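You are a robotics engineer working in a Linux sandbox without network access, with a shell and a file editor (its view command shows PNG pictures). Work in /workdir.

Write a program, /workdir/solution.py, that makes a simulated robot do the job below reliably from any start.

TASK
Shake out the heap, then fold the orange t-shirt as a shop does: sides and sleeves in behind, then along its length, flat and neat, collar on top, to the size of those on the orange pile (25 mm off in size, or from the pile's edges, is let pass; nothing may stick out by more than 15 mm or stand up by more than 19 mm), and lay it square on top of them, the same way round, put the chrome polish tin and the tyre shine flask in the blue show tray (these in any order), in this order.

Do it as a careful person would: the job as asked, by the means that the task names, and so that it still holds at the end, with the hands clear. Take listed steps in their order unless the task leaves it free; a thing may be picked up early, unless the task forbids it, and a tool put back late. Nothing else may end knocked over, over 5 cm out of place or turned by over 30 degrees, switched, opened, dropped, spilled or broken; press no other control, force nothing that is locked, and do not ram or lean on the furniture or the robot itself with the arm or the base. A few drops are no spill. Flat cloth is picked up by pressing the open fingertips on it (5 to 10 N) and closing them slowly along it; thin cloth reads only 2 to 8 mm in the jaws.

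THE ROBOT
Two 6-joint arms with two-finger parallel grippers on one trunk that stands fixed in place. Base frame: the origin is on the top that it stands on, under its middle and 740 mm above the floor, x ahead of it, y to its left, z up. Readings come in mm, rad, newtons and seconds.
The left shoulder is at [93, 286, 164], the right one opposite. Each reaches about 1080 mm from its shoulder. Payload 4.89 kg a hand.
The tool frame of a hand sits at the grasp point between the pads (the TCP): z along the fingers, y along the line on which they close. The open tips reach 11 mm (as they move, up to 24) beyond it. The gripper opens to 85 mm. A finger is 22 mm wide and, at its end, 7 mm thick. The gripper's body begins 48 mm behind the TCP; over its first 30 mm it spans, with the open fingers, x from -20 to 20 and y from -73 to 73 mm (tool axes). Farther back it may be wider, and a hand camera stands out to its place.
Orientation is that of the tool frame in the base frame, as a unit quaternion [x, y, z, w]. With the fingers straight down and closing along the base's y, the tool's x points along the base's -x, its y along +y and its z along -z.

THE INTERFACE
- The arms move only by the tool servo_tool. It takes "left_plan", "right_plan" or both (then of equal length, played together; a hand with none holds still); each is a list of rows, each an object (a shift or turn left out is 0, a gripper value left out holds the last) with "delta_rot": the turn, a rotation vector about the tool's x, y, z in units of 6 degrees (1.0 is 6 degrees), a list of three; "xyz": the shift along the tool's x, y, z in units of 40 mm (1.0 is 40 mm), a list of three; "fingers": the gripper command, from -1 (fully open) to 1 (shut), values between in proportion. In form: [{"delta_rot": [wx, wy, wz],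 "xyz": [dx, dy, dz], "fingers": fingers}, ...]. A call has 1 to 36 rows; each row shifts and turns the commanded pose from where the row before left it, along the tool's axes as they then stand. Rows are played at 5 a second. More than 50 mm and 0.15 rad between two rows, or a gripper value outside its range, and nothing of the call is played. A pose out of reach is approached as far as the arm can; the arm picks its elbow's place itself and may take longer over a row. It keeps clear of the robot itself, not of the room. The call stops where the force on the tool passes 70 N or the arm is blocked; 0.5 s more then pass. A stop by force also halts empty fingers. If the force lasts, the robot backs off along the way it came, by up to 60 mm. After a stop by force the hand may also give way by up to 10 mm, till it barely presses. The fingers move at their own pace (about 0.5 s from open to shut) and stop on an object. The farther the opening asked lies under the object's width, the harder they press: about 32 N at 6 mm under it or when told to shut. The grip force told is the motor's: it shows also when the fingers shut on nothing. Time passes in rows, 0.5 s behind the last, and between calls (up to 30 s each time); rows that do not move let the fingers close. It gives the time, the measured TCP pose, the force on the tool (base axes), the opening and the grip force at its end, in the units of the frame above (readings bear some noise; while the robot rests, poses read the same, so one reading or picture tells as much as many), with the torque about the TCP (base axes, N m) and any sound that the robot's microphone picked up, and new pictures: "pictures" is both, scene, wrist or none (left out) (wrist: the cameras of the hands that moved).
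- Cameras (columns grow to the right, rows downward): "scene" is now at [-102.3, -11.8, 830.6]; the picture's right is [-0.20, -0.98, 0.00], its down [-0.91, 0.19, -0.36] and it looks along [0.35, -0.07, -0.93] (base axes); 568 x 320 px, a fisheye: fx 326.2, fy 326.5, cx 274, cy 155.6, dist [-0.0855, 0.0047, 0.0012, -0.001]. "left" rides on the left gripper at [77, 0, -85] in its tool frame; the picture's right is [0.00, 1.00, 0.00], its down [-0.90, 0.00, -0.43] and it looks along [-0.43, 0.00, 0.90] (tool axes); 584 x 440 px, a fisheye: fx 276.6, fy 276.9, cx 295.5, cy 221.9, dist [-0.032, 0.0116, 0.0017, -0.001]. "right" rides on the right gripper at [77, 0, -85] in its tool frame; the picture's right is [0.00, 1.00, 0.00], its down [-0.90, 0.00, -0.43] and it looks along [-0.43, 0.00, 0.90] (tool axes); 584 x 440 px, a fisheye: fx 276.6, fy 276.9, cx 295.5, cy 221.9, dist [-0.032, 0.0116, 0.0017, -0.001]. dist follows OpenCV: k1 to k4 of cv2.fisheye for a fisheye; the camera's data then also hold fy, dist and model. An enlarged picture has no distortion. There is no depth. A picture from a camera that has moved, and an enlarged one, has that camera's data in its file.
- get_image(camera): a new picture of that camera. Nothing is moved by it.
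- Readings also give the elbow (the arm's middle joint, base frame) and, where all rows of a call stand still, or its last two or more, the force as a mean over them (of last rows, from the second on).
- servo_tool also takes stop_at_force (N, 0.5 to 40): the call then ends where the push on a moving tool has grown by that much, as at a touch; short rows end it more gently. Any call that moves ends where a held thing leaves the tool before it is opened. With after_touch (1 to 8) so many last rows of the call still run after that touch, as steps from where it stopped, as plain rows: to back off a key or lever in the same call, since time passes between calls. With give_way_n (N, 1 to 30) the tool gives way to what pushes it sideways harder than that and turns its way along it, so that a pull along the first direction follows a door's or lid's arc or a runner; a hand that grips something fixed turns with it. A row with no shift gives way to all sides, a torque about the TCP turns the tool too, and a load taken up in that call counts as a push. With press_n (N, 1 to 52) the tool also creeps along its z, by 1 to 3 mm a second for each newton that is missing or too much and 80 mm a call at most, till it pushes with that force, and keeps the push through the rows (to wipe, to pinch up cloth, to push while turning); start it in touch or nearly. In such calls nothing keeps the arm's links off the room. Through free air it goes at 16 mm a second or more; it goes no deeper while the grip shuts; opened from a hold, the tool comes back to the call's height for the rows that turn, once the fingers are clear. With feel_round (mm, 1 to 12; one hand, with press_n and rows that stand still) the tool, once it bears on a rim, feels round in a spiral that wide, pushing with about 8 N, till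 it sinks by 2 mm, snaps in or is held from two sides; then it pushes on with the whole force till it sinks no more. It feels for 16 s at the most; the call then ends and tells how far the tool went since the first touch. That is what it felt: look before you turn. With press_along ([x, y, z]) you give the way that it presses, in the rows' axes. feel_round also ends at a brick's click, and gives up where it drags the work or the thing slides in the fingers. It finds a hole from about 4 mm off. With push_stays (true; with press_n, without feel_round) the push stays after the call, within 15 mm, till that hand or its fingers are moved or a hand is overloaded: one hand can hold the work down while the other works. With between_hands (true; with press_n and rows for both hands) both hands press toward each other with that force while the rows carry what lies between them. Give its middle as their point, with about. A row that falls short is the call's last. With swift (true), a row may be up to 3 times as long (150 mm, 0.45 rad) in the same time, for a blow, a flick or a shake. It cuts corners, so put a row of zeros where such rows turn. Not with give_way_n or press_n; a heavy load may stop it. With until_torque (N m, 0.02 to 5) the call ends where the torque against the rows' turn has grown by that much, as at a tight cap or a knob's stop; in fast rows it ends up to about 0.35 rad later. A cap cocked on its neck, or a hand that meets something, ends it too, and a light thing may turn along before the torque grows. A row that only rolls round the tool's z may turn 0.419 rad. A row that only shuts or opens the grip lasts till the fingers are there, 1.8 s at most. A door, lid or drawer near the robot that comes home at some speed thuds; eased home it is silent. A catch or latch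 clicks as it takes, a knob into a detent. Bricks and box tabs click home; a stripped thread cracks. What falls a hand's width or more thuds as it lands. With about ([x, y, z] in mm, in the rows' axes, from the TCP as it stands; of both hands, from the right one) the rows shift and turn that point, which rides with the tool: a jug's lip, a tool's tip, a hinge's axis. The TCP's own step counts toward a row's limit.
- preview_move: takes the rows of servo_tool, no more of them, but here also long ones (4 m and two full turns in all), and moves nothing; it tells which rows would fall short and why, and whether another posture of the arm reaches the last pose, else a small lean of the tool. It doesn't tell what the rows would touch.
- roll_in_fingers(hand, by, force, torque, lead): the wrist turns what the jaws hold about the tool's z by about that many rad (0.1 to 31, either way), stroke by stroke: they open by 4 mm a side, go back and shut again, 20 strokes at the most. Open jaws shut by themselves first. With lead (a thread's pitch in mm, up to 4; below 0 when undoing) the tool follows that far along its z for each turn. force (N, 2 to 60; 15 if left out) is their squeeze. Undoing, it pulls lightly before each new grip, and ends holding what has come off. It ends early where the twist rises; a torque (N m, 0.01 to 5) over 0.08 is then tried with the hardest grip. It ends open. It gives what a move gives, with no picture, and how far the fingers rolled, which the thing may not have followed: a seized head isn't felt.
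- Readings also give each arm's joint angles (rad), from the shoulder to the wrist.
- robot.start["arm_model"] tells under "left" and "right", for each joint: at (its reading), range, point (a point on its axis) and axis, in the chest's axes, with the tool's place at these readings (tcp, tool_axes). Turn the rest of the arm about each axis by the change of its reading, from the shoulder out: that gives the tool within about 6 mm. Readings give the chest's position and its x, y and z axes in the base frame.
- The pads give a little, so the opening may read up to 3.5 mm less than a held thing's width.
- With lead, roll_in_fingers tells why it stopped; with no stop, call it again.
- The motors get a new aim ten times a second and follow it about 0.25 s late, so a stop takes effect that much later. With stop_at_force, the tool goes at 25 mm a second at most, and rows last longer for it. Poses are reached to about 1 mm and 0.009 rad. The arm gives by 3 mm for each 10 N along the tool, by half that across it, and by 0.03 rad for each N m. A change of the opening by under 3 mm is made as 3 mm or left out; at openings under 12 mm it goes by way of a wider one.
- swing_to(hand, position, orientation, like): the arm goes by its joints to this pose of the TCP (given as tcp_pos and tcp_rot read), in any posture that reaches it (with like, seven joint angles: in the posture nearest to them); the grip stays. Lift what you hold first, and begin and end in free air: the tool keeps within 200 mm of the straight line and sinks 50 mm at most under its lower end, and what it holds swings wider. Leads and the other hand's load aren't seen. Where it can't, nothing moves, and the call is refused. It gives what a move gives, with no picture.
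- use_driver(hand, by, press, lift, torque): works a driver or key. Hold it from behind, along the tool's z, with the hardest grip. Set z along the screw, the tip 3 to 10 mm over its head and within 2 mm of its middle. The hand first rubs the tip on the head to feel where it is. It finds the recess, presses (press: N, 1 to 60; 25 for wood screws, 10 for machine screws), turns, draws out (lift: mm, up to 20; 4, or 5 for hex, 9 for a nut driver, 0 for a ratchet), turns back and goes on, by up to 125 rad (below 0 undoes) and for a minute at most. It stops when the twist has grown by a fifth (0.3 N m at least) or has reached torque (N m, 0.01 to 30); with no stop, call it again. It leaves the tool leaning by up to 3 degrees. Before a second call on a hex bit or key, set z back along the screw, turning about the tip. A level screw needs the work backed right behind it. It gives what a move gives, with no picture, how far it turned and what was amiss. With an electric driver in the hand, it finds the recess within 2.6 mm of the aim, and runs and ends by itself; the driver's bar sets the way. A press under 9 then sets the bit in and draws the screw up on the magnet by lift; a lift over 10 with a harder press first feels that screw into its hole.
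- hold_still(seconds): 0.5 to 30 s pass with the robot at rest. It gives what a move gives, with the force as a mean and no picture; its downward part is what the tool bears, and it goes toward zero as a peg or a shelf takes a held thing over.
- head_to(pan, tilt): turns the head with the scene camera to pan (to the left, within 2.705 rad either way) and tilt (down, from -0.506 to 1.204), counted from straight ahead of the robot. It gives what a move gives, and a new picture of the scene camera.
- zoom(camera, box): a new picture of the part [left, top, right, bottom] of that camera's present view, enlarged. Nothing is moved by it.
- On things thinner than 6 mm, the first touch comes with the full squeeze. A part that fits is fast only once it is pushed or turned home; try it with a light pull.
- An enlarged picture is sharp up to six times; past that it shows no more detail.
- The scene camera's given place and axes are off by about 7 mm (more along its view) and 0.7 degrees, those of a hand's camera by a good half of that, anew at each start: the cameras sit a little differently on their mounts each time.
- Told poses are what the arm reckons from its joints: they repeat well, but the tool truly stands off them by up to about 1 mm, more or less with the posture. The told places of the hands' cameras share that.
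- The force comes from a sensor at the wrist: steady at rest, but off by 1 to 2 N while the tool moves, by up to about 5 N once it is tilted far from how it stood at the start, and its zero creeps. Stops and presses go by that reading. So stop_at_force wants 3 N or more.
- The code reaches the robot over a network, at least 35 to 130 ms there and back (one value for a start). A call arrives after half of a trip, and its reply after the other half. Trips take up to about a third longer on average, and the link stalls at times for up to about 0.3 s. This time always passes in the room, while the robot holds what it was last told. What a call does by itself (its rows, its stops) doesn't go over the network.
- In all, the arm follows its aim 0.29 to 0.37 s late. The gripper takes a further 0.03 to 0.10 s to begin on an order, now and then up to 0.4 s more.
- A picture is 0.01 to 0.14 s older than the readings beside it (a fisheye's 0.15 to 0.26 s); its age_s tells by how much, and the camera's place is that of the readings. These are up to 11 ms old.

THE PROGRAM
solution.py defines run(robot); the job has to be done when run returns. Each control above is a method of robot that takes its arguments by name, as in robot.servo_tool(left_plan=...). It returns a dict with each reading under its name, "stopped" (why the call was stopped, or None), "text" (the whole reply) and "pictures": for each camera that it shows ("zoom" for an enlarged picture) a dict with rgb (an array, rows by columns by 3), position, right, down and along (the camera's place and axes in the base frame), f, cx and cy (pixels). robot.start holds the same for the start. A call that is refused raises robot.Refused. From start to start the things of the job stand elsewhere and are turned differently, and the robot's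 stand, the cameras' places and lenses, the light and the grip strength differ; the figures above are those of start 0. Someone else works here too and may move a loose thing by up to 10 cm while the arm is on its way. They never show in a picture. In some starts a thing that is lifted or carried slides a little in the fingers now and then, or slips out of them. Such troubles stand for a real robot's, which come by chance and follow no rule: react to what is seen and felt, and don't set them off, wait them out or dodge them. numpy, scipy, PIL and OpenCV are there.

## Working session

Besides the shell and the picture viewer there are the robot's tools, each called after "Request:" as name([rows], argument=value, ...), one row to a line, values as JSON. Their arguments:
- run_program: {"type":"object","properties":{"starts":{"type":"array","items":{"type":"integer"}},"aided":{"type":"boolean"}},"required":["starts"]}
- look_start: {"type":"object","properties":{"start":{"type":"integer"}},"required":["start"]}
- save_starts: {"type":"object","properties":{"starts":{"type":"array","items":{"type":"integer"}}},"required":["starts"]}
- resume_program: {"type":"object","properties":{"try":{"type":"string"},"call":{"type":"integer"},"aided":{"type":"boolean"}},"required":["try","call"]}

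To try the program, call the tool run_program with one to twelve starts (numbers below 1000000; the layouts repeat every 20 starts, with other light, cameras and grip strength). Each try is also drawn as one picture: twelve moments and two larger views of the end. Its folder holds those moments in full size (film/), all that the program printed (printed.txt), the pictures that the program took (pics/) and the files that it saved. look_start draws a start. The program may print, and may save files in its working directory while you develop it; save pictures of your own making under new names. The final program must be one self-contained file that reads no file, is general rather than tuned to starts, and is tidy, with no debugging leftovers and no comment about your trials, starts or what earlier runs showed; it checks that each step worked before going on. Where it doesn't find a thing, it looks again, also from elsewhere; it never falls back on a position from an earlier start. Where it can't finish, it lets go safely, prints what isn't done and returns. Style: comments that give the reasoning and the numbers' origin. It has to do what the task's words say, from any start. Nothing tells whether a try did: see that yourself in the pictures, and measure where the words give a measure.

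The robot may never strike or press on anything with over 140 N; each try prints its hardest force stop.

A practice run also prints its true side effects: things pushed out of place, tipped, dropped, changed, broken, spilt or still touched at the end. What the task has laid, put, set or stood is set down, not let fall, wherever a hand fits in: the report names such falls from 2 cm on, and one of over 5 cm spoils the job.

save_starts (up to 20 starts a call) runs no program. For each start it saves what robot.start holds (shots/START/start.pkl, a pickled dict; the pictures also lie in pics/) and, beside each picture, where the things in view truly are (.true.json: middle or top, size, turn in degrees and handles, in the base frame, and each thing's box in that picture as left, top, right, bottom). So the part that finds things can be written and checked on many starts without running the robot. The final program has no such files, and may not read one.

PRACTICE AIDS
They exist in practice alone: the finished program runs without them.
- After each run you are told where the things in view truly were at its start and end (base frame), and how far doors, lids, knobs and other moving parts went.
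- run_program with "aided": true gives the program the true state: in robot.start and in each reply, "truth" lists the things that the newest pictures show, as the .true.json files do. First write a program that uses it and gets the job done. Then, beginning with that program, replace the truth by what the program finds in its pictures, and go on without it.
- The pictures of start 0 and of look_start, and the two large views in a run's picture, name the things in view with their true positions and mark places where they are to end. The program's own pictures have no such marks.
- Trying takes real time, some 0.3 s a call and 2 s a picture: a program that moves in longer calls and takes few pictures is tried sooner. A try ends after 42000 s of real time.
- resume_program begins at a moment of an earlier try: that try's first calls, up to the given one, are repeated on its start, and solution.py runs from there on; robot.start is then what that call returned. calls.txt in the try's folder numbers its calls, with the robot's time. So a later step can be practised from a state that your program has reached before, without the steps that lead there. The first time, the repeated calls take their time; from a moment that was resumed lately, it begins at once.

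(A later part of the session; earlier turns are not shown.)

```bash
cd /workdir; cat w/e4.py; cat w/lib0.py; cat w/lib1.py
```

```text
def line_lay(b,vw):
    o=vw.out; p=o[np.argmax(np.linalg.norm(o-vw.mid,axis=1))]; q=vw.inward(p,18); vw.save(q)
    a=np.arctan2(*(q-p)[1::-1]); a=(a+np.radians(110))%np.pi-np.radians(110)
    pinch2(b,{'left':(q,a)},w=70,z0=16,force=6)
    A=uv(b.u0+190,b.edge+70); B=uv(b.u0+350,b.edge+770); d=unit(B-A); y=YAW['left']
    mid=uv(b.u0+250,b.edge+250)
    way=[q+200*Z,mid+600*Z,mid+880*Z]
    carry(b,[{'left':w} for w in way],[{'left':a},{'left':y},{'left':y}],'lift',step=90)
    P,R=b.pos('left'),b.rot('left')
    b.play({'left':[(P-90*Z,R,None),(P-90*Z,R,None),(P,R,None),(P,R,None)]*2},'shake',swift=True,pictures='scene')
    way=[A+850*Z,A+780*Z]+[A+d*s+(780-s)*Z for s in (120,260,450,720)]+[A+d*745+35*Z]
    carry(b,[{'left':w} for w in way],{'left':y},'line',step=70)
    release(b,['left'],60)
def diagonal(b,vw):
    o=vw.out; d=unit(uv(0.22,1)); pL=o[np.argmax(o@d)]; pR=o[np.argmin(o@d)]
    qL,qR=vw.inward(pL,18),vw.inward(pR,18); vw.save(qL,qR); s=np.linalg.norm(qL-qR); print('line',s)
    pinch2(b,{'left':(qL,np.radians(-57)),'right':(qR,np.radians(123))},w=60,z0=10)
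    s=max(s+25,735)
    e=uv(np.cos(0.35),np.sin(0.35)); g=uv(np.sin(0.35),-np.cos(0.35)); sh=uv(b.u0+190,b.edge+550)
    R0=sh-385*e
    y0={'left':np.radians(-57),'right':np.radians(123)}; y1={'left':np.radians(-105),'right':np.radians(75)}
    def two(t,z): return {'right':R0+g*t+z*Z,'left':R0+s*e+g*t+z*Z}
    way=[{'left':qL+250*Z-20*d,'right':qR+250*Z+20*d},{'left':uv(b.u0+430,b.edge+660,560),'right':uv(b.u0-20,b.edge+180,560)},two(0,540)]
    carry(b,way,[y0,{'left':np.radians(-85),'right':np.radians(100)},y1],'diag up',step=80,pictures='scene')
    way=[two(-20,470),two(220,230),{'right':uv(b.u0+90,b.edge+110,120),'left':uv(b.u0+520,b.edge+380,110)},{'right':uv(b.u0+130,b.edge+50,35),'left':uv(b.u0+440,b.edge+300,45)}]
    carry(b,way,y1,'diag lay',step=55)
    release(b,['left','right'],60)
def side_lay(b,vw,par):
    T=b.truth(); C=np.array(T['own_corners'])*[1,1,0]; neck=np.array(T['neck'])*[1,1,0]
    k=int(np.argmin([np.linalg.norm(C[i]-uv(b.u0+130,b.edge+50)) for i in (0,1)])); S=C[3-k]
    o=vw.out; t=S+150*unit(neck-S); t=t+unit(t-vw.mid)*20
    pL=o[np.argmin(np.linalg.norm(o-t,axis=1))]; pR=o[np.argmin(np.linalg.norm(o-C[k],axis=1))]
    qL,qR=vw.inward(pL,15),vw.inward(pR,18); vw.save(qL,qR); print('side',k,np.linalg.norm(qL-qR))
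    pinch2(b,{'left':(qL,YAW['left']),'right':(qR,YAW['right'])},w=par['w'],z0=8)
    s=par['span']; vR=b.edge+25
    def two(u,z): return {'right':uv(b.u0+u,vR,z),'left':uv(b.u0+u,vR+s,z)}
    carry(b,[{'left':qL+200*Z,'right':qR+200*Z},two(250,640)],YAW,'side up',step=90,pictures='scene')
    b.call('zoom',camera='scene',box=[150,0,470,320])
    if k==0: way=[two(330,580),two(450,460),two(440,440),two(230,230),two(30,35),two(10,28)]
    else: way=[two(130,580),two(20,460),two(30,440),two(230,240),two(420,50),two(450,35)]
    carry(b,way,YAW,'side lay',step=55)
    release(b,['left','right'],50)
def tuck(b,qL,qR,out,shift,par,yaws=YAW,H=230,note='tuck'):
    pinch2(b,{'left':(qL,yaws['left']),'right':(qR,yaws['right'])},w=par['tw'],z0=6,force=par['f'],note=note)
    d=unit(qL-qR)*par['pull']/2
    def two(t,z,f=1): return {'right':qR-d*f+out*t+z*Z,'left':qL+d*f+out*t+z*Z}
    way=[two(-30,70,0.5),two(-(H-40),H+20),two(-(H-60),H+10),two(-20,55),two(shift,32),two(shift,26)]
    carry(b,way[:2],yaws,note+' up',step=48,pictures='both')
    carry(b,way[2:],yaws,note+' lay',step=40,pictures='wrist')
    release(b,['left','right'],35)
def run(robot):
    b=Bot(robot); n=which(robot); print('start',n); b.nv=0
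    for th in robot.start['truth']: b.T[th['name']]=th
    b.edge=-490+{0:50,3:100}.get(n,0); b.u0=290-{0:50,16:50,10:100,17:100}.get(n,0)
    par={1:dict(w=45,span=550,tw=40,f=7,pull=10),2:dict(w=45,span=560,tw=55,f=7,pull=10),5:dict(w=55,span=540,tw=30,f=9,pull=15),
         6:dict(w=45,span=550,tw=40,f=9,pull=10),9:dict(w=55,span=560,tw=55,f=5,pull=5),13:dict(w=45,span=550,tw=70,f=7,pull=10)}[n]
    b.call('head_to',pan=0.45,tilt=0.62)
    b.move({'left':(uv(850,0,450),down(np.pi/4))},step=120,pictures='wrist'); b.pile=b.T['folded orange t-shirt']
    line_lay(b,look(b,'heap'))
    diagonal(b,look(b,'line'))
    side_lay(b,look(b,'diag'),par)
    vw=look(b,'flat')
    T=b.truth(); C=np.array(T['own_corners'])*[1,1,0]; neck=np.array(T['neck'])*[1,1,0]
    if T['lies_open']<0.6: vw.save(); return
    m=(C[0]+C[1])/2; y=unit(neck-m); x=np.array([y[1],-y[0],0]); c=m+300*y
    qL=vw.end(c-140*x,y)-16*y; qR=vw.end(c-140*x,-y)+16*y; vw.save(qL,qR)
    tuck(b,qL,qR,-x,min(60,(qL+qR)@U/2-b.u0-40),par,note='near')
    vw=look(b,'near')
    e=np.array([vw.end(vw.mid+y*t,-x) for t in (-200,-150,-100,100,150,200)]); y=unit(e[3:].mean(0)-e[:3].mean(0)); x=np.array([y[1],-y[0],0]); c=e.mean(0)+279*x
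    qL=vw.end(c,y)-16*y; qR=vw.end(c,-y)+16*y; vw.save(qL,qR)
    tuck(b,qL,qR,x,20,par,note='far')
    vw=look(b,'far')
    top=np.max(vw.out@y); c=vw.mid+y*(top-361-vw.mid@y)
    qL=vw.end(c,x)-16*x; qR=vw.end(c,-x)+16*x; vw.save(qL,qR)
    ys={'left':np.radians(45),'right':np.radians(45)}
    pinch2(b,{'left':(qL,ys['left']),'right':(qR,ys['right'])},w=max(50,par['tw']),z0=12,force=par['f'],note='len')
    def two(t,z): return {'right':qR-3*x-y*t+z*Z,'left':qL+3*x-y*t+z*Z}
    carry(b,[two(-30,80),two(-130,200),two(-130,310)],ys,'len up',pictures='both')
    carry(b,[two(-110,300),two(120,65),two(150,38)],ys,'len lay',step=40,pictures='wrist')
    release(b,['left','right'],40)
    look(b,'packet').save()
import time, pickle
_LOG=open('log.txt','w')
def print(*a,**k):
    _LOG.write(' '.join(str(x) for x in a)+'\n'); _LOG.flush()
import numpy as np
import cv2
from scipy.spatial.transform import Rotation as Rot

S2=np.sqrt(0.5)
def uv(u,v,z=0.0): return np.array([(u-v)*S2,(u+v)*S2,z])
def touv(p): return np.array([(p[0]+p[1])*S2,(p[1]-p[0])*S2,p[2]])
def unit(v):
    v=np.asarray(v,float); return v/np.linalg.norm(v)
def frame(z,y):
    z=unit(z); y=unit(np.asarray(y,float)-z*np.dot(y,z))
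    return Rot.from_matrix(np.column_stack([np.cross(y,z),y,z]))
DOWN=Rot.from_quat([0,1,0,0])
def down(yaw=0.0,tilt=0.0,toward=None):
    R=Rot.from_rotvec([0,0,yaw])*DOWN
    if tilt:
        t=yaw if toward is None else toward
        R=Rot.from_rotvec(tilt*np.array([np.sin(t),-np.cos(t),0]))*R
    return R
def tip(w):
    return 24.3-(57-np.sqrt(57**2-(w/2-5.5)**2))
def rotm(a,t):
    K=np.array([[0,-a[2],a[1]],[a[2],0,-a[0]],[-a[1],a[0],0]])
    return np.eye(3)+np.sin(t)*K+(1-np.cos(t))*K@K
class Arm:
    J=[0,1,3,4,5,6]
    def __init__(s,m,chest):
        s.at=np.array(m['at'])[s.J]; s.rng=np.array(m['range'])[s.J]
        s.pt=np.array(m['point'])[s.J]+chest; s.ax=np.array([unit(m['axis'][j]) for j in s.J])
        s.tcp=np.array(m['tcp'])+chest; s.R=np.array(m['tool_axes']).T
    def fk(s,q):
        R=np.eye(3); t=np.zeros(3); pts=[]; axs=[]
        for p,a,d in zip(s.pt,s.ax,q-s.at):
            pts.append(R@p+t); axs.append(R@a)
            M=rotm(a,d); t=R@(p-M@p)+t; R=R@M
        return R@s.tcp+t,R@s.R,np.array(pts),np.array(axs)
    def ik(s,p,R,q):
        q=np.array(q,float); M=R.as_matrix()
        for _ in range(40):
            t,A,pts,axs=s.fk(q)
            e=np.r_[p-t,300*Rot.from_matrix(M@A.T).as_rotvec()]
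            if np.linalg.norm(e)<0.5: return q
            J=np.vstack([np.cross(axs,t-pts).T,300*axs.T])
            d=np.linalg.solve(J.T@J+100*np.eye(6),J.T@e)
            q=np.clip(q+d*min(1,0.5/np.abs(d).max()),s.rng[:,0]+0.03,s.rng[:,1]-0.03)
        return None

class Bot:
    def __init__(s, robot):
        s.r=robot; s.last=robot.start; s.n=0
        s.grip={h:1-2*min(85,robot.start[h+'_grip_width'])/85 if robot.start[h+'_gripper_force']<5 else 1 for h in('left','right')}
        s.log=[]; s.t0=time.time()
    def pos(s,h): return np.array(s.last[h+'_tcp_pos'],float)
    def rot(s,h): return Rot.from_quat(s.last[h+'_tcp_rot'])
    def q(s,h): return np.array(s.last[h+'_joint angles'])[Arm.J]
    def truth(s,name='orange t-shirt'):
        return s.T.get(name)
    T={}
    def call(s,name,note='',**k):
        t=time.time()
        o=getattr(s.r,name)(**k); s.n+=1
        if 'left_tcp_pos' in o: s.last=o
        for th in reversed(o.get('truth') or []): s.T[th['name']]=th
        L=s.last
        print('%3d %-10s %-14s wall %5.1f t=%s L%s w%.1f F%s R%s w%.1f F%s %s'%(s.n,name,note,time.time()-t,o.get('time_s'),np.round(L['left_tcp_pos']).astype(int),L['left_grip_width'],L['left_contact_force'],np.round(L['right_tcp_pos']).astype(int),L['right_grip_width'],L['right_contact_force'],(o.get('stopped') or '')[:70]),flush=True)
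        for l in o.get('text','').split('\n'):
            if 'reach' in l or 'sound' in l or 'short' in l or 'heard' in l: print('      !',l[:220])
        for th in o.get('truth') or []:
            if th['name']=='orange t-shirt': print('      T',th['own_corners'],th['neck'],th['lies_open'],th['top_z'])
        s.log.append((s.n,name,note,{k:v for k,v in o.items() if k!='pictures'}))
        pickle.dump(s.log,open('log.pkl','wb'))
        return o
    def play(s,paths,note='',**k):
        """paths: hand -> list of (pos, rot, fingers or None), one a row."""
        n=max(len(p) for p in paths.values()); plans={}
        for h,path in paths.items():
            p0,R0=s.pos(h),s.rot(h); rows=[]
            for p,R,g in list(path)+[path[-1]]*(n-len(path)):
                row={'xyz':[float(x) for x in R0.inv().apply(p-p0)/40],'delta_rot':[float(x) for x in (R0.inv()*R).as_rotvec()/np.radians(6)]}
                if g is not None: row['fingers']=float(g); s.grip[h]=g
                rows.append(row); p0,R0=p,R
            plans[h+'_plan']=rows
        for i in range(0,n,36):
            kk=dict(k)
            if i+36<n: kk.pop('pictures',None)
            o=s.call('servo_tool',note,**{a:r[i:i+36] for a,r in plans.items()},**kk)
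            if o['stopped']: break
        return o
    def move(s,goals,note='',step=48,turn=None,**k):
        """goals: hand -> list of waypoints (pos, rot[, fingers]); legs are played together."""
        turn=turn or (0.42 if step>50 else 0.145)
        if step>50: k['swift']=True
        goals={h:(g if isinstance(g,list) else [g]) for h,g in goals.items()}
        m=max(len(g) for g in goals.values())
        cur={h:(s.pos(h),s.rot(h)) for h in goals}; paths={h:[] for h in goals}
        for i in range(m):
            leg={h:g[min(i,len(g)-1)] for h,g in goals.items()}
            n=1
            for h,g in leg.items():
                n=max(n,int(np.ceil(np.linalg.norm(np.array(g[0])-cur[h][0])/step)),int(np.ceil((cur[h][1].inv()*g[1]).magnitude()/turn)))
            for h,g in leg.items():
                p0,R0=cur[h]; w=(R0.inv()*g[1]).as_rotvec(); d=np.array(g[0],float)-p0
                for j in range(1,n+1):
                    paths[h].append((p0+d*j/n,R0*Rot.from_rotvec(w*j/n),g[2] if len(g)>2 else None))
                cur[h]=(p0+d,g[1])
        return s.play(paths,note,**k)
def gw(w): return 1-2*w/85
BASE={'left':np.array([60.,420,0]),'right':np.array([60.,-420,0])}
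def azim(h,p):
    d=np.asarray(p)[:2]-BASE[h][:2]; return np.arctan2(d[1],d[0])
def aim(h,p,tilt,extra=0.0):
    return down(azim(h,p)+extra,np.radians(tilt))
def which(robot):
    p=np.round(robot.start['left_tcp_pos'][:2]); return STARTS[int(np.argmin([np.linalg.norm(p-np.array(q)) for q in STARTPOS]))]
def pinch(b,h,p,R,w=50,z0=8,force=7,note='pinch'):
    p=np.array(p,float)
    b.move({h:(np.array([p[0],p[1],tip(w)+z0+70]),R,gw(w))},note+' over',step=130)
    b.move({h:(np.array([p[0],p[1],tip(w)+z0]),R)},note+' down',step=35)
    P,R=b.pos(h),b.rot(h)
    rows=[(P,R,None)]*3+[(P,R,gw(w*(1-i/3))) for i in (1,2,3)]
    return b.play({h:rows},note+' shut',press_n=force,pictures='wrist')
def shut(b,h,g=1,**k):
    return b.play({h:[(b.pos(h),b.rot(h),g)]},'fingers',**k)
def corners(b):
    return np.array(b.truth()['own_corners'])
STARTS=list(range(20))
STARTPOS= [[523, 396], [624, 342], [548, 304], [461, 524], [495, 264], [552, 251], [520, 293], [537, 335], [575, 407], [482, 287], [529, 187], [610, 331], [543, 307], [570, 378], [497, 261], [501, 252], [502, 250], [540, 152], [526, 390], [571, 359]]
# ---------------------------------------------------------------- poses
U=uv(1,0); V=uv(0,1); Z=np.array([0,0,1.])
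def stretch_of(h,p,R):
    z=R.apply([0,0,1.]); W=np.asarray(p)-242*z-BASE[h]
    r=np.hypot(W[0],W[1])
    if r<140: return 0.0
    az=np.arctan2(W[1],W[0])+np.arcsin(134/r)*(1 if h=='left' else -1)
    a=np.array([-np.sin(az),np.cos(az),0]); f=np.array([np.cos(az),np.sin(az),0])
    w1=W-100*unit(np.cross(z,a))
    return np.hypot(w1@f,w1[2]-164)/817
def pose(h,p,yaw,along=None,lim=0.975):
    """Upright where the arm allows, else leaned just enough. along: lean only about the closing axis."""
    p=np.asarray(p,float); az=azim(h,p); r=np.linalg.norm((p-BASE[h])[:2])
    def lean(to):
        if not along: return to
        return yaw if np.cos(to-yaw)>0 else yaw+np.pi
    if r<270:
        for t in range(0,50,2):
            R=down(yaw,np.radians(t),lean(az+np.pi))
            if np.linalg.norm((p-242*R.apply([0,0,1.])-BASE[h])[:2])>=(268 if p[2]<150 else 240): break
        if stretch_of(h,p,R)<=lim: return p,R
    best=None
    for t in range(0,100,2):
        R=down(yaw,np.radians(t),lean(az)); s=stretch_of(h,p,R)
        if s<=lim: return p,R
        if best is None or s<best[0]: best=(s,R)
    print('   far',h,touv(p).round(),best[0])
    return p,best[1]
# ---------------------------------------------------------------- pictures
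def project(cam, P):
    d=np.asarray(P,float)-np.asarray(cam['position'],float)
    x=d@np.asarray(cam['right']); y=d@np.asarray(cam['down']); z=d@np.asarray(cam['along'])
    fy=cam.get('fy',cam['f'])
    if cam.get('model')=='fisheye':
        r=np.hypot(x,y)+1e-9; th=np.arctan2(r,z); k=cam['dist']; t2=th*th
        td=th*(1+t2*(k[0]+t2*(k[1]+t2*(k[2]+t2*k[3]))))
        u=cam['f']*td*x/r+cam['cx']; v=fy*td*y/r+cam['cy']; bad=th>1.35
    else:
        u=cam['f']*x/z+cam['cx']; v=fy*y/z+cam['cy']; bad=z<=0
    return np.stack([np.where(bad,-1e4,u),v],-1)
RES=2.0; U0,U1,V0,V1=60,1160,-600,400
def topmap(cam,z=3):
    A,B=np.meshgrid(np.arange(U1,U0,-RES),np.arange(V1,V0,-RES),indexing='ij')
    p=project(cam,np.stack([(A-B)*S2,(A+B)*S2,A*0+z],-1)).astype(np.float32)
    return cv2.remap(cam['rgb'],p[...,0],p[...,1],cv2.INTER_LINEAR)
def px(p):
    q=touv(np.r_[p[:2],0]); return np.array([(V1-q[1])/RES,(U1-q[0])/RES])
def unpx(c):
    c=np.asarray(c,float); a=U1-c[...,1]*RES; b=V1-c[...,0]*RES
    return np.stack([(a-b)*S2,(a+b)*S2,0*a],-1)
def orange(im):
    f=cv2.GaussianBlur(im,(3,3),0).astype(np.float32)+1
    r=f[...,1]/f[...,0]; sel=(r>0.85)&(f[...,0]>50); sel[:150]=False; sel[:,:80]=False; sel[:,400:]=False
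    grey=np.median(f[sel],0); f=f/grey
    return ((f[...,1]/f[...,0]<0.68)&(f[...,2]/f[...,0]<0.5)).astype(np.uint8)
class View:
    def __init__(s,b,cam,name):
        s.im=topmap(cam); m=orange(s.im)
        m[:,int((V1-b.edge+4)/RES):]=0; m[:,:int((V1-b.edge-805)/RES)]=0
        t=b.pile; c=np.array(t['centre']); a=np.radians(t['yaw']); d=np.array([np.cos(a),np.sin(a),0]); e=np.array([-d[1],d[0],0])
        cp=cam['position']; pts=[]
        for z in (0,40):
            for i,j in((1,1),(1,-1),(-1,-1),(-1,1)):
                q=c+150*i*d+192*j*e; q[2]=z; pts.append(px(cp+(q-cp)*(cp[2]-3)/(cp[2]-z)))
        cv2.fillConvexPoly(m,cv2.convexHull(np.array(pts).astype(np.int32)),0)
        m=cv2.morphologyEx(m,cv2.MORPH_OPEN,np.ones((3,3),np.uint8))
        cs,_=cv2.findContours(m,cv2.RETR_EXTERNAL,cv2.CHAIN_APPROX_NONE); c=max(cs,key=cv2.contourArea)
        s.m=np.zeros_like(m); cv2.drawContours(s.m,[c],-1,1,-1); s.out=unpx(c[:,0]); s.c=c
        s.mid=unpx(np.argwhere(s.m)[:,::-1].mean(0)); s.name=name
    def inside(s,p):
        c=np.round(px(p)).astype(int)
        return 0<=c[1]<s.m.shape[0] and 0<=c[0]<s.m.shape[1] and s.m[c[1],c[0]]>0
    def end(s,p,d):
        p=np.array(p,float); p[2]=0
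        while s.inside(p+d): p=p+d
        return p
    def inward(s,p,dist,r=45):
        P=unpx(np.argwhere(s.m)[:,::-1]); q=P[np.linalg.norm(P-p,axis=1)<r].mean(0)
        return p+unit(q-p)*dist
    def save(s,*pts):
        im=s.im[:,:,::-1].copy(); cv2.drawContours(im,[s.c],-1,(0,255,0),1)
        for p in pts: cv2.circle(im,tuple(int(x) for x in px(p)),4,(255,0,0),-1)
        cv2.imwrite('v_%s.png'%s.name,im)
YAW={'left':np.radians(-45),'right':np.radians(135)}
def look(b,name):
    g={}
    for h in ('left','right'):
        p=b.pos(h); g[h]=[(np.array([p[0],p[1],max(p[2],200)]),b.rot(h),gw(85))]
    g['left']+=[pose('left',uv(500,-130,400),0),(uv(500,-130,630),down(np.pi/4))]
    g['right']+=[pose('right',uv(250,-480,350),np.pi/2),(uv(60,-480,400),down(np.pi/2))]
    o=b.move(g,'look '+name,step=140,pictures='wrist')
    o=b.call('hold_still',seconds=0.5)
    cam=b.call('get_image',camera='left')['pictures']['left']
    b.call('zoom',camera='left',box=[146,0,446,300])
    b.nv+=1
    return View(b,cam,'%02d_%s'%(b.nv,name))
def pinch2(b,at,w=45,z0=6,force=7,note='pinch',pre=2,steps=3):
    """at: hand -> (point, yaw)"""
    over={}; low={}
    for h,(p,yaw) in at.items():
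        p,R=pose(h,np.r_[p[:2],25],yaw,along=True,lim=0.985); z=R.apply([0,0,1.]); t=np.arccos(-z[2])
        p=np.r_[p[:2],z0+tip(w)*np.cos(t)+11*np.sin(t)]
        if t>0.01: p[:2]-=unit(z[:2])*(tip(w)*np.sin(t)-11*np.cos(t)*min(1,t/0.3))
        print('  pinch',h,touv(p).round(),'tilt',np.degrees(t).round())
        mid=(b.pos(h)+p)/2; mid[2]=max(b.pos(h)[2]*0.6,280)
        over[h]=[pose(h,mid,yaw)+(gw(w),),(p+[0,0,130],R),(p+[0,0,70],R)]; low[h]=(p,R)
    b.move(over,note+' over',step=130,pictures='wrist')
    b.move(low,note+' down',step=40)
    rows={h:[(b.pos(h),b.rot(h),None)]*pre+[(b.pos(h),b.rot(h),gw(w*(1-i/steps))) for i in range(1,steps+1)] for h in at}
    return b.play(rows,note+' shut',press_n=force)
def carry(b,way,yaws,note,step=48,**k):
    """way: list of dicts hand -> point"""
    return b.move({h:[pose(h,w[h],yaws[h] if not isinstance(yaws,list) else yaws[i][h]) for i,w in enumerate(way)] for h in way[0]},note,step=step,**k)
def release(b,hands,w=40,away=None):
    g={}
    for h in hands:
        p,R=b.pos(h),b.rot(h); a=np.zeros(3) if away is None else away
        g[h]=[(p+[0,0,1],R,gw(w)),(p+[0,0,2],R,gw(w)),(p+[0,0,4],R,gw(w)),(p+a+[0,0,30],R,None),(p+a+[0,0,75],R,None)]
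    return b.play(g,'release')
```

View /workdir/w/t.png

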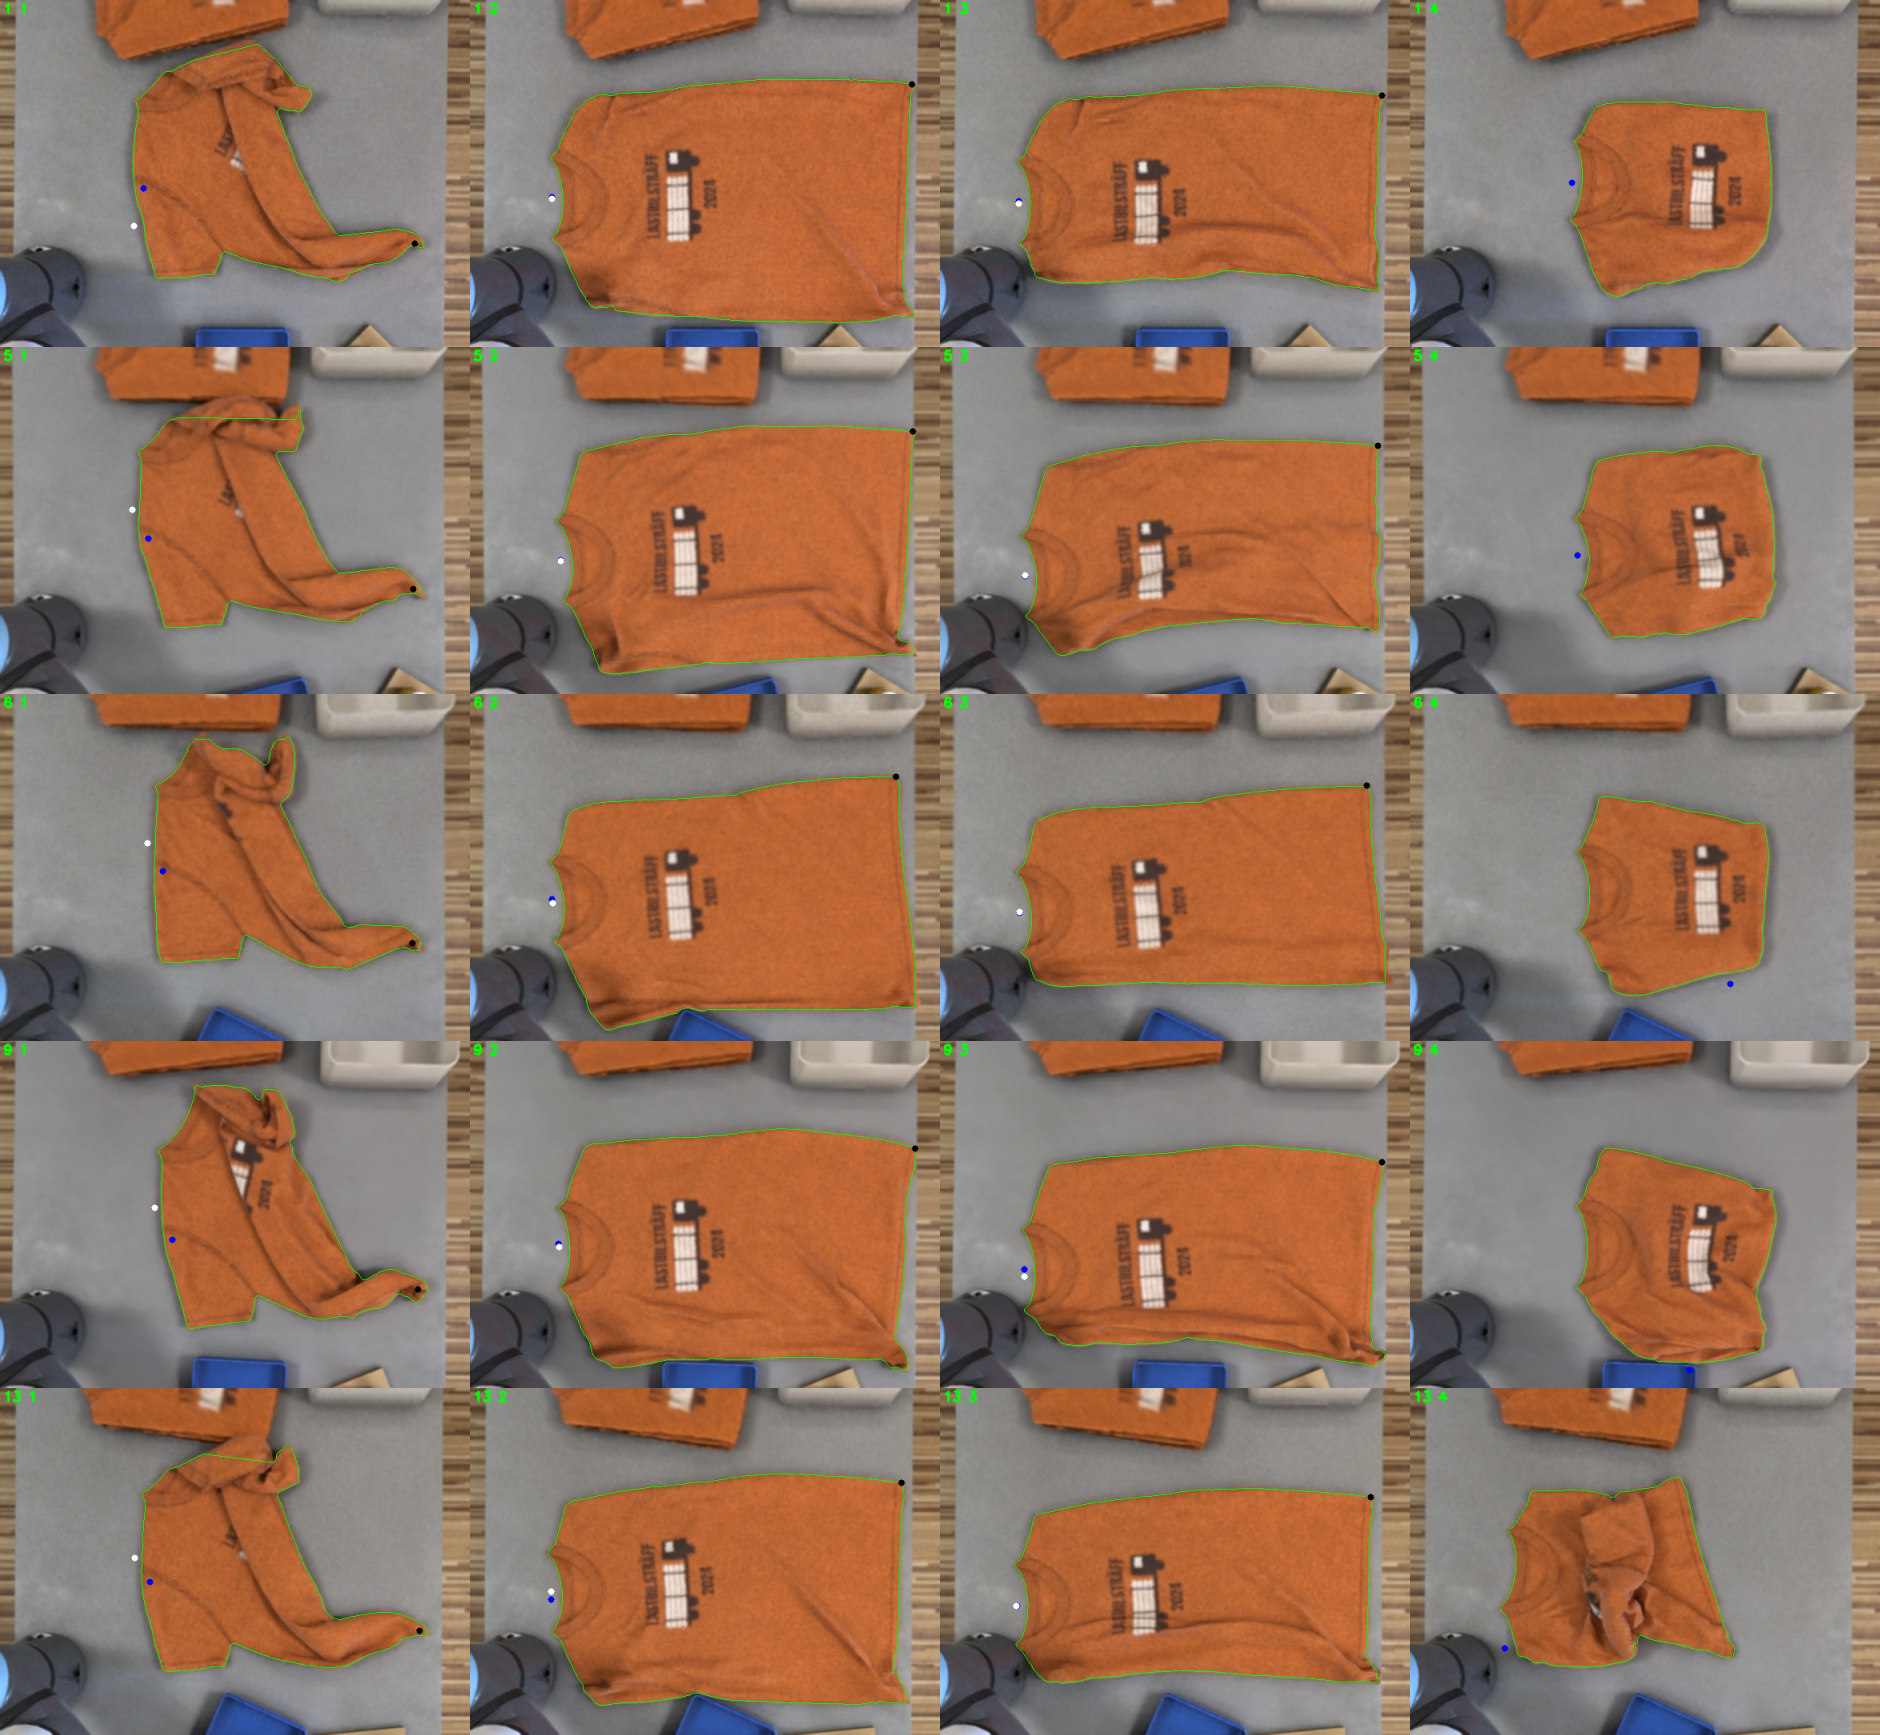

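View /workdir/start0/pics/000_scene.png

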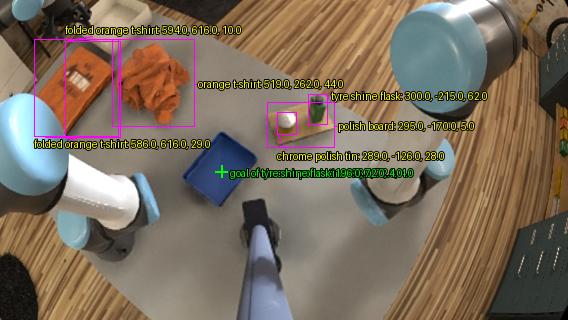

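```bash
cd /workdir; ls runs runs/007_start1 runs/007_start1/pics runs/004_start1/pics sim; cat w/geo.py w/show.py w/dry.py; cat sim/ops.py; cat sim/t8.py sim/t7.py sim/t6.py
```

```text
runs:
002_start1
003_start1
004_start0
004_start1
004_start10
004_start13
004_start16
004_start17
004_start18
004_start2
004_start3
004_start5
004_start6
004_start9
005_start1
005_start18
005_start2
005_start5
005_start6
005_start9
006_start0
006_start1
006_start2
006_start3
006_start6
007_start1
007_start13
007_start2
007_start5
007_start6
007_start9

runs/004_start1/pics:
000_left.json
000_left.png
000_right.json
000_right.png
000_scene.json
000_scene.png
001_left.json
001_left.png
001_right.json
001_right.png
002_left.json
002_left.png
003_zoom.json
003_zoom.png
006_scene.json
006_scene.png
007_zoom.json
007_zoom.png

runs/007_start1:
calls.txt
film
film.png
log.pkl
log.txt
pics
printed.txt
solution.py
v_01_heap.png
v_02_line.png
v_03_diag.png
v_04_flat.png
v_05_near.png
v_06_far.png
v_07_packet.png

runs/007_start1/pics:
000_left.json
000_left.png
000_right.json
000_right.png
000_scene.json
000_scene.png
001_scene.json
001_scene.png
002_left.json
002_left.png
003_left.json
003_left.png
003_right.json
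003_right.png
006_left.json
006_left.png
007_zoom.json
007_zoom.png
008_left.json
008_left.png
013_scene.json
013_scene.png
017_left.json
017_left.png
017_right.json
017_right.png
020_left.json
020_left.png
021_zoom.json
021_zoom.png
022_left.json
022_left.png
022_right.json
022_right.png
026_scene.json
026_scene.png
030_left.json
030_left.png
030_right.json
030_right.png
032_left.json
032_left.png
033_zoom.json
033_zoom.png
034_left.json
034_left.png
034_right.json
034_right.png
039_scene.json
039_scene.png
040_zoom.json
040_zoom.png
044_left.json
044_left.png
044_right.json
044_right.png
046_left.json
046_left.png
047_zoom.json
047_zoom.png
048_left.json
048_left.png
048_right.json
048_right.png
053_left.json
053_left.png
053_right.json
053_right.png
053_scene.json
053_scene.png
054_left.json
054_left.png
054_right.json
054_right.png
056_left.json
056_left.png
056_right.json
056_right.png
059_left.json
059_left.png
060_zoom.json
060_zoom.png
061_left.json
061_left.png
061_right.json
061_right.png
066_left.json
066_left.png
066_right.json
066_right.png
066_scene.json
066_scene.png
067_left.json
067_left.png
067_right.json
067_right.png
069_left.json
069_left.png
069_right.json
069_right.png
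072_left.json
072_left.png
073_zoom.json
073_zoom.png
074_left.json
074_left.png
074_right.json
074_right.png
078_left.json
078_left.png
078_right.json
078_right.png
078_scene.json
078_scene.png
079_left.json
079_left.png
079_right.json
079_right.png
081_left.json
081_left.png
081_right.json
081_right.png
084_left.json
084_left.png
085_zoom.json
085_zoom.png

sim:
cl.py
dstrip17.pkl
dstrip22.pkl
hemover17.pkl
hemover22.pkl
ops.py
pack17_280.pkl
pack17_420.pkl
pack24_280.pkl
pack24_420.pkl
roll17_130.pkl
roll17_200.pkl
roll24_130.pkl
roll24_200.pkl
sh.py
sh17.pkl
sh22.pkl
sh24.pkl
shop17_590.pkl
shop17_680.pkl
shop24_590.pkl
shop24_680.pkl
strip.pkl
strip17.pkl
strip24.pkl
t1.py
t2.py
t3.py
t4.py
t5.py
t6.py
t7.py
t8.py
topover17.pkl
topover22.pkl
import numpy as np, cv2, json, pickle
def project(cam, P):
    d=np.asarray(P,float)-np.asarray(cam['position'],float)
    x=d@np.asarray(cam['right']); y=d@np.asarray(cam['down']); z=d@np.asarray(cam['along'])
    fy=cam.get('fy',cam['f'])
    if cam.get('model')=='fisheye':
        r=np.hypot(x,y)+1e-9; th=np.arctan2(r,z); k=cam['dist']; t2=th*th
        td=th*(1+t2*(k[0]+t2*(k[1]+t2*(k[2]+t2*k[3]))))
        u=cam['f']*td*x/r+cam['cx']; v=fy*td*y/r+cam['cy']
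        bad=th>1.35
    else:
        u=cam['f']*x/z+cam['cx']; v=fy*y/z+cam['cy']; bad=z<=0
    u=np.where(bad,-1e4,u)
    return np.stack([u,v],-1)
def topdown(cam,x0=-700,x1=1300,y0=-900,y1=1100,res=2.5,z=0):
    xs=np.arange(x1,x0,-res); ys=np.arange(y1,y0,-res)
    X,Y=np.meshgrid(xs,ys,indexing='ij')
    uv=project(cam,np.stack([X,Y,X*0+z],-1)).astype(np.float32)
    return cv2.remap(cam['rgb'],uv[...,0],uv[...,1],cv2.INTER_LINEAR)
def grid(im,x1=1300,y1=1100,res=2.5,step=200):
    h,w=im.shape[:2]
    for x in range(-2000,2000,step):
        r=int((x1-x)/res)
        if 0<=r<h: cv2.line(im,(0,r),(w,r),(0,255,255),1); cv2.putText(im,str(x),(2,r-2),0,0.4,(0,255,255),1)
    for y in range(-2000,2000,step):
        c=int((y1-y)/res)
        if 0<=c<w: cv2.line(im,(c,0),(c,h),(0,255,255),1); cv2.putText(im,str(y),(c+2,12),0,0.4,(0,255,255),1)
    return im
def loadpic(p):
    cam=json.load(open(p[:-4]+'.json')); cam['rgb']=cv2.imread(p)[:,:,::-1].copy(); return cam
S2=np.sqrt(.5)
def uvmap(cam,u0=0,u1=1150,v0=-600,v1=400,res=2.5,z=0):
    us=np.arange(u1,u0,-res); vs=np.arange(v1,v0,-res)
    U,V=np.meshgrid(us,vs,indexing='ij')
    p=project(cam,np.stack([(U-V)*S2,(U+V)*S2,U*0+z],-1)).astype(np.float32)
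    return cv2.remap(cam['rgb'],p[...,0],p[...,1],cv2.INTER_LINEAR)
def tile(a,cols):
    h=max(x.shape[0] for x in a); w=max(x.shape[1] for x in a); rows=(len(a)+cols-1)//cols
    W=np.zeros((rows*h,cols*w,3),np.uint8)
    for i,x in enumerate(a): W[i//cols*h:i//cols*h+x.shape[0],i%cols*w:i%cols*w+x.shape[1]]=x
    return W
def label(im,t):
    im=np.ascontiguousarray(im); cv2.putText(im,str(t),(30,30),0,0.6,(0,255,0),2); return im
import sys,glob,os
sys.path.insert(0,'/workdir/w')
from geo import *
# show.py run_dir pattern... -> w/t.png
d=sys.argv[1]; a=[]
sc=float(os.environ.get('SC',1)); cols=int(os.environ.get('COLS',3))
for pat in sys.argv[2:]:
    for f in sorted(glob.glob(f'/workdir/runs/{d}/{pat}')):
        im=cv2.imread(f); im=cv2.resize(im,None,fx=sc,fy=sc,interpolation=cv2.INTER_AREA)
        cv2.putText(im,f.split('/')[3][:12]+' '+os.path.basename(f)[:-4],(4,14),0,0.45,(0,255,0),1); a.append(im)
cv2.imwrite('/workdir/w/t.png',tile(a,cols))
# kinematic dry run: a fake robot that follows the rows with IK and serves stored pictures
import sys,pickle,os,numpy as np
sys.path.insert(0,'/workdir/w')
from geo import loadpic
from scipy.spatial.transform import Rotation as Rot
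os.makedirs('/tmp/dry',exist_ok=True); os.chdir('/tmp/dry')
S={}; exec(open('/workdir/solution.py').read(),S)
class Fake:
    def __init__(s,n,pics):
        s.start=pickle.load(open(f'/workdir/shots/{n}/start.pkl','rb')); s.st=dict(s.start); s.pics=pics
        s.arm={h:S['Arm'](s.start['arm_model'][h],np.array(s.start['chest position'])) for h in('left','right')}
        s.q={h:s.arm[h].at.copy() for h in s.arm}; s.t=0; s.k=0
        s.start['truth']=[{'name':'folded orange t-shirt','centre':[649,654,29],'yaw':59},{'name':'orange t-shirt','own_corners':[[552,-127,0],[876,198,0],[617,631,0],[119,133,0]],'neck':[270,480,0],'lies_open':1,'top_z':3}]
    def servo_tool(s,left_plan=None,right_plan=None,swift=False,**k):
        s.k+=1
        for h,pl in(('left',left_plan),('right',right_plan)):
            if not pl: continue
            p=np.array(s.st[h+'_tcp_pos']); R=Rot.from_quat(s.st[h+'_tcp_rot'])
            for i,r in enumerate(pl):
                d=np.array(r['xyz'])*40; w=np.array(r['delta_rot'])*np.radians(6); f=3 if swift else 1
                assert np.linalg.norm(d)<=50*f and np.linalg.norm(w)<=.15*f,(d,w)
                p=p+R.apply(d); R=R*Rot.from_rotvec(w); q=s.arm[h].ik(p,R,s.q[h])
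                if q is None: S['print']('   IKFAIL',h,i,S['touv'](p).round(),s.q[h].round(2))
                else:
                    if np.abs(q-s.q[h]).max()>0.6: S['print']('   JUMP',h,i,(q-s.q[h]).round(2))
                    s.q[h]=q
            s.st[h+'_tcp_pos']=list(p); s.st[h+'_tcp_rot']=list(R.as_quat())
        s.t+=0.2*len(left_plan or right_plan)+.6; s.st['time_s']=round(s.t,1)
        return dict(s.st,text='')
    def hold_still(s,**k): return dict(s.st,text='')
    head_to=hold_still
    def zoom(s,**k): return {}
    def get_image(s,camera): return {'pictures':{camera:s.pics.pop(0) if len(s.pics)>1 else s.pics[0]}}
if __name__=='__main__':
    f=Fake(1,[loadpic(p) for p in sys.argv[1:]])
    S['run'](f)
from cl import *
Z=np.array([0,0,1.]); X=np.array([1.,0,0]); Y=np.array([0,1.,0])
def tuck(s,sg,xf,w=40,H=225,over=30):
    L=s.at(sg*xf,612)[:2].copy(); R=s.at(sg*xf,15)[:2].copy(); L[0]=R[0]=s.at(0,300)[0]+sg*xf
    s.pinch({'L':(L,0),'R':(R,0)},w); o=sg*X; L=s.grips['L']['p']+5*Y; R=s.grips['R']['p']-5*Y
    two=lambda t,z:{'L':L+o*t+z*Z,'R':R+o*t+z*Z}
    s.move(two(-30,45)); s.move(two(-(H-35),H)); s.move(two(-20,30)); s.move(two(over,4)); s.release()
def edges(s,y):
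    m=np.abs(s.X[:,1]-y)<12; return s.X[m,0].min(),s.X[m,0].max()
def arc(s,a,b,hf=0.42,n=8,speed=240,zend=6,rot=None):
    """a,b: hand->point; half-ellipse"""
    for i in range(1,n+1):
        t=np.pi*i/n
        s.move({h:a[h]+(b[h]-a[h])*(1-np.cos(t))/2+Z*(np.sin(t)*hf*np.linalg.norm(b[h]-a[h])+zend*i/n) for h in a},speed)
def side_over(s,sg,xf=139,loop=22):
    x0=s.at(0,300)[0]; tip=s.at(sg*335,505).copy(); hem=s.at(sg*215,14).copy()
    s.pinch({'L':(tip[:2],0),'R':(hem[:2],0)},40); a={h:s.grips[h]['p'].copy() for h in 'LR'}
    b={h:np.array([x0+sg*(2*xf+loop)-(a[h][0]-x0),a[h][1],a[h][2]]) for h in a}
    arc(s,a,b,zend=10); s.release()
def press(s,spec,layers,r=(13,13),z0=0,depth=99):
    """press a patch flat and clamp it"""
    top=z0+1.5+(layers-1)*s.th+1; n=int(0.35/s.dt)
    for k in range(n):
        for p in spec.values():
            m=(np.abs(s.X[:,0]-p[0])<r[0]+4)&(np.abs(s.X[:,1]-p[1])<r[1]+4); c=top+max(0,40*(1-k/n*1.3))
            z=s.X[:,2]+s.V[:,2]*s.dt; o=m&(z>c); s.V[o,2]=np.maximum((c-s.X[o,2])/s.dt,-250); s.V[o,:2]*=0.5
        s.sub()
    for h,p in spec.items():
        i=np.where((np.abs(s.X[:,0]-p[0])<r[0])&(np.abs(s.X[:,1]-p[1])<r[1]))[0]; q=np.array([p[0],p[1],z0+1.5])
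        s.grips[h]=dict(i=i,p=q,R=Rot.identity(),loc=s.X[i]-q,goal=s.X[i].copy())
    return {h:s.grips[h]['p'].copy() for h in spec}
def rx(d): return Rot.from_euler('x',d,degrees=True)
def ry(d): return Rot.from_euler('y',d,degrees=True)
from ops import *
import sys
h=int(sys.argv[1]); out=[]
for (mu,muc,a,b) in [(0.6,0.5,0,0),(0.6,0.5,40,0),(0.6,0.5,40,20),(0.4,0.8,40,0)]:
    s=Sim(h,mu=mu,muc=muc); xf=135
    s.pinch({'L':(np.array([xf,612.]),0),'R':(np.array([xf,15.]),0)},40)
    L=s.grips['L']['p']+4*Y; R=s.grips['R']['p']-4*Y
    two=lambda t,z:{'L':L+X*t+z*Z,'R':R+X*t+z*Z}
    s.move(two(-60,120),400); s.move(two(-120,330),400); s.move(two(-50,500),400); s.wait(0.5); s.draw('hang',az=90,el=20)
    s.move(two(-270-a,250-b)); s.draw('rev',az=0,el=5)
    s.move(two(-120,110)); s.draw('mid',az=0,el=5); s.move(two(-20,25)); s.move(two(20,4)); s.release()
    t='%s %s'%((mu,muc,a,b),s.info()); print(t,[tuple(np.round(edges(s,y)).astype(int).tolist()) for y in (20,200,400,580)],s.at(-229,0).round(),s.at(229,0).round(),flush=True)
    s.draw(t); s.draw('',el=-90); out+=s.shots
pickle.dump(out,open(f'sh{h}.pkl','wb'))
from ops import *
import sys
c=float(sys.argv[1]); s=Sim(c=c)
def widths(s):
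    y1=s.X[:,1].max(); y0=s.X[:,1].min()
    return ' '.join('%d'%np.ptp(s.X[np.abs(s.X[:,1]-y)<25,0]) for y in (y0+30,(y0+y1)/2,y1-70))
for H,b_,top in ((170,170,0),(170,170,1),(120,190,0),(120,190,1),(80,200,1)):
    s.load('strip%d.pkl'%c); y=s.X[:,1].max()-355; a,b=edges(s,y); y0=s.X[:,1].min()
    A=press(s,{'L':(b-20,y),'R':(a+20,y)},2); L=A['L']+3*X; R=A['R']-3*X
    if top:
        for g in s.grips.values():
            m=np.abs(s.P[g['i'],0])<135; g['i']=g['i'][m]; g['loc']=g['loc'][m]; g['goal']=g['goal'][m]
    two=lambda t,z:{'L':L+t*Y+z*Z,'R':R+t*Y+z*Z}
    s.move(two(25,H*0.5)); s.move(two(H*0.7,H)); s.move(two(b_,H)); he=s.X[:,1].min()-y; s.move(two(he-150,H)); s.move(two(he-290,H*0.45)); s.move(two(he-325,14)); s.release(); s.draw(s.info()+' %d'%he); s.draw('below '+widths(s),el=-90)
    print(c,H,b_,top,s.info(),int(he),widths(s))
pickle.dump(s.shots,open('sh%d.pkl'%c,'wb'))
from ops import *
import sys
c=float(sys.argv[1]); s=Sim(c=c)
for ang,back in ((80,100),(45,100),(80,120)):
    s.boxes=[]; s.load('roll%d_130.pkl'%c); y=s.X[:,1].max()-back; a,b=edges(s,y); y0=s.X[:,1].min(); xm=(a+b)/2
    s.boxes=[(xm+320-140,xm+320+140,y0+200,y0+560,39)]
    A=press(s,{'L':(b-20,y),'R':(a+20,y)},4); L=A['L']; R=A['R']
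    two=lambda x,t,z,n=0:{'L':L+(x-n)*X+t*Y+z*Z,'R':R+(x+n)*X+t*Y+z*Z}
    s.move(two(0,0,22,10),60,rot={'L':ry(-ang),'R':ry(ang)})
    s.move(two(0,-40,150,6)); s.move(two(0,-170,330,4)); s.move(two(320,-75,340,4)); s.wait(0.6); s.draw('up',az=130,el=15)
    s.move(two(320,-60,290,4)); s.move(two(320,100,130,4)); s.move(two(320,200,62,8)); s.draw('down',az=130,el=25); s.release(1); s.draw(s.info())
pickle.dump(s.shots,open('sh%d.pkl'%c,'wb'))
```

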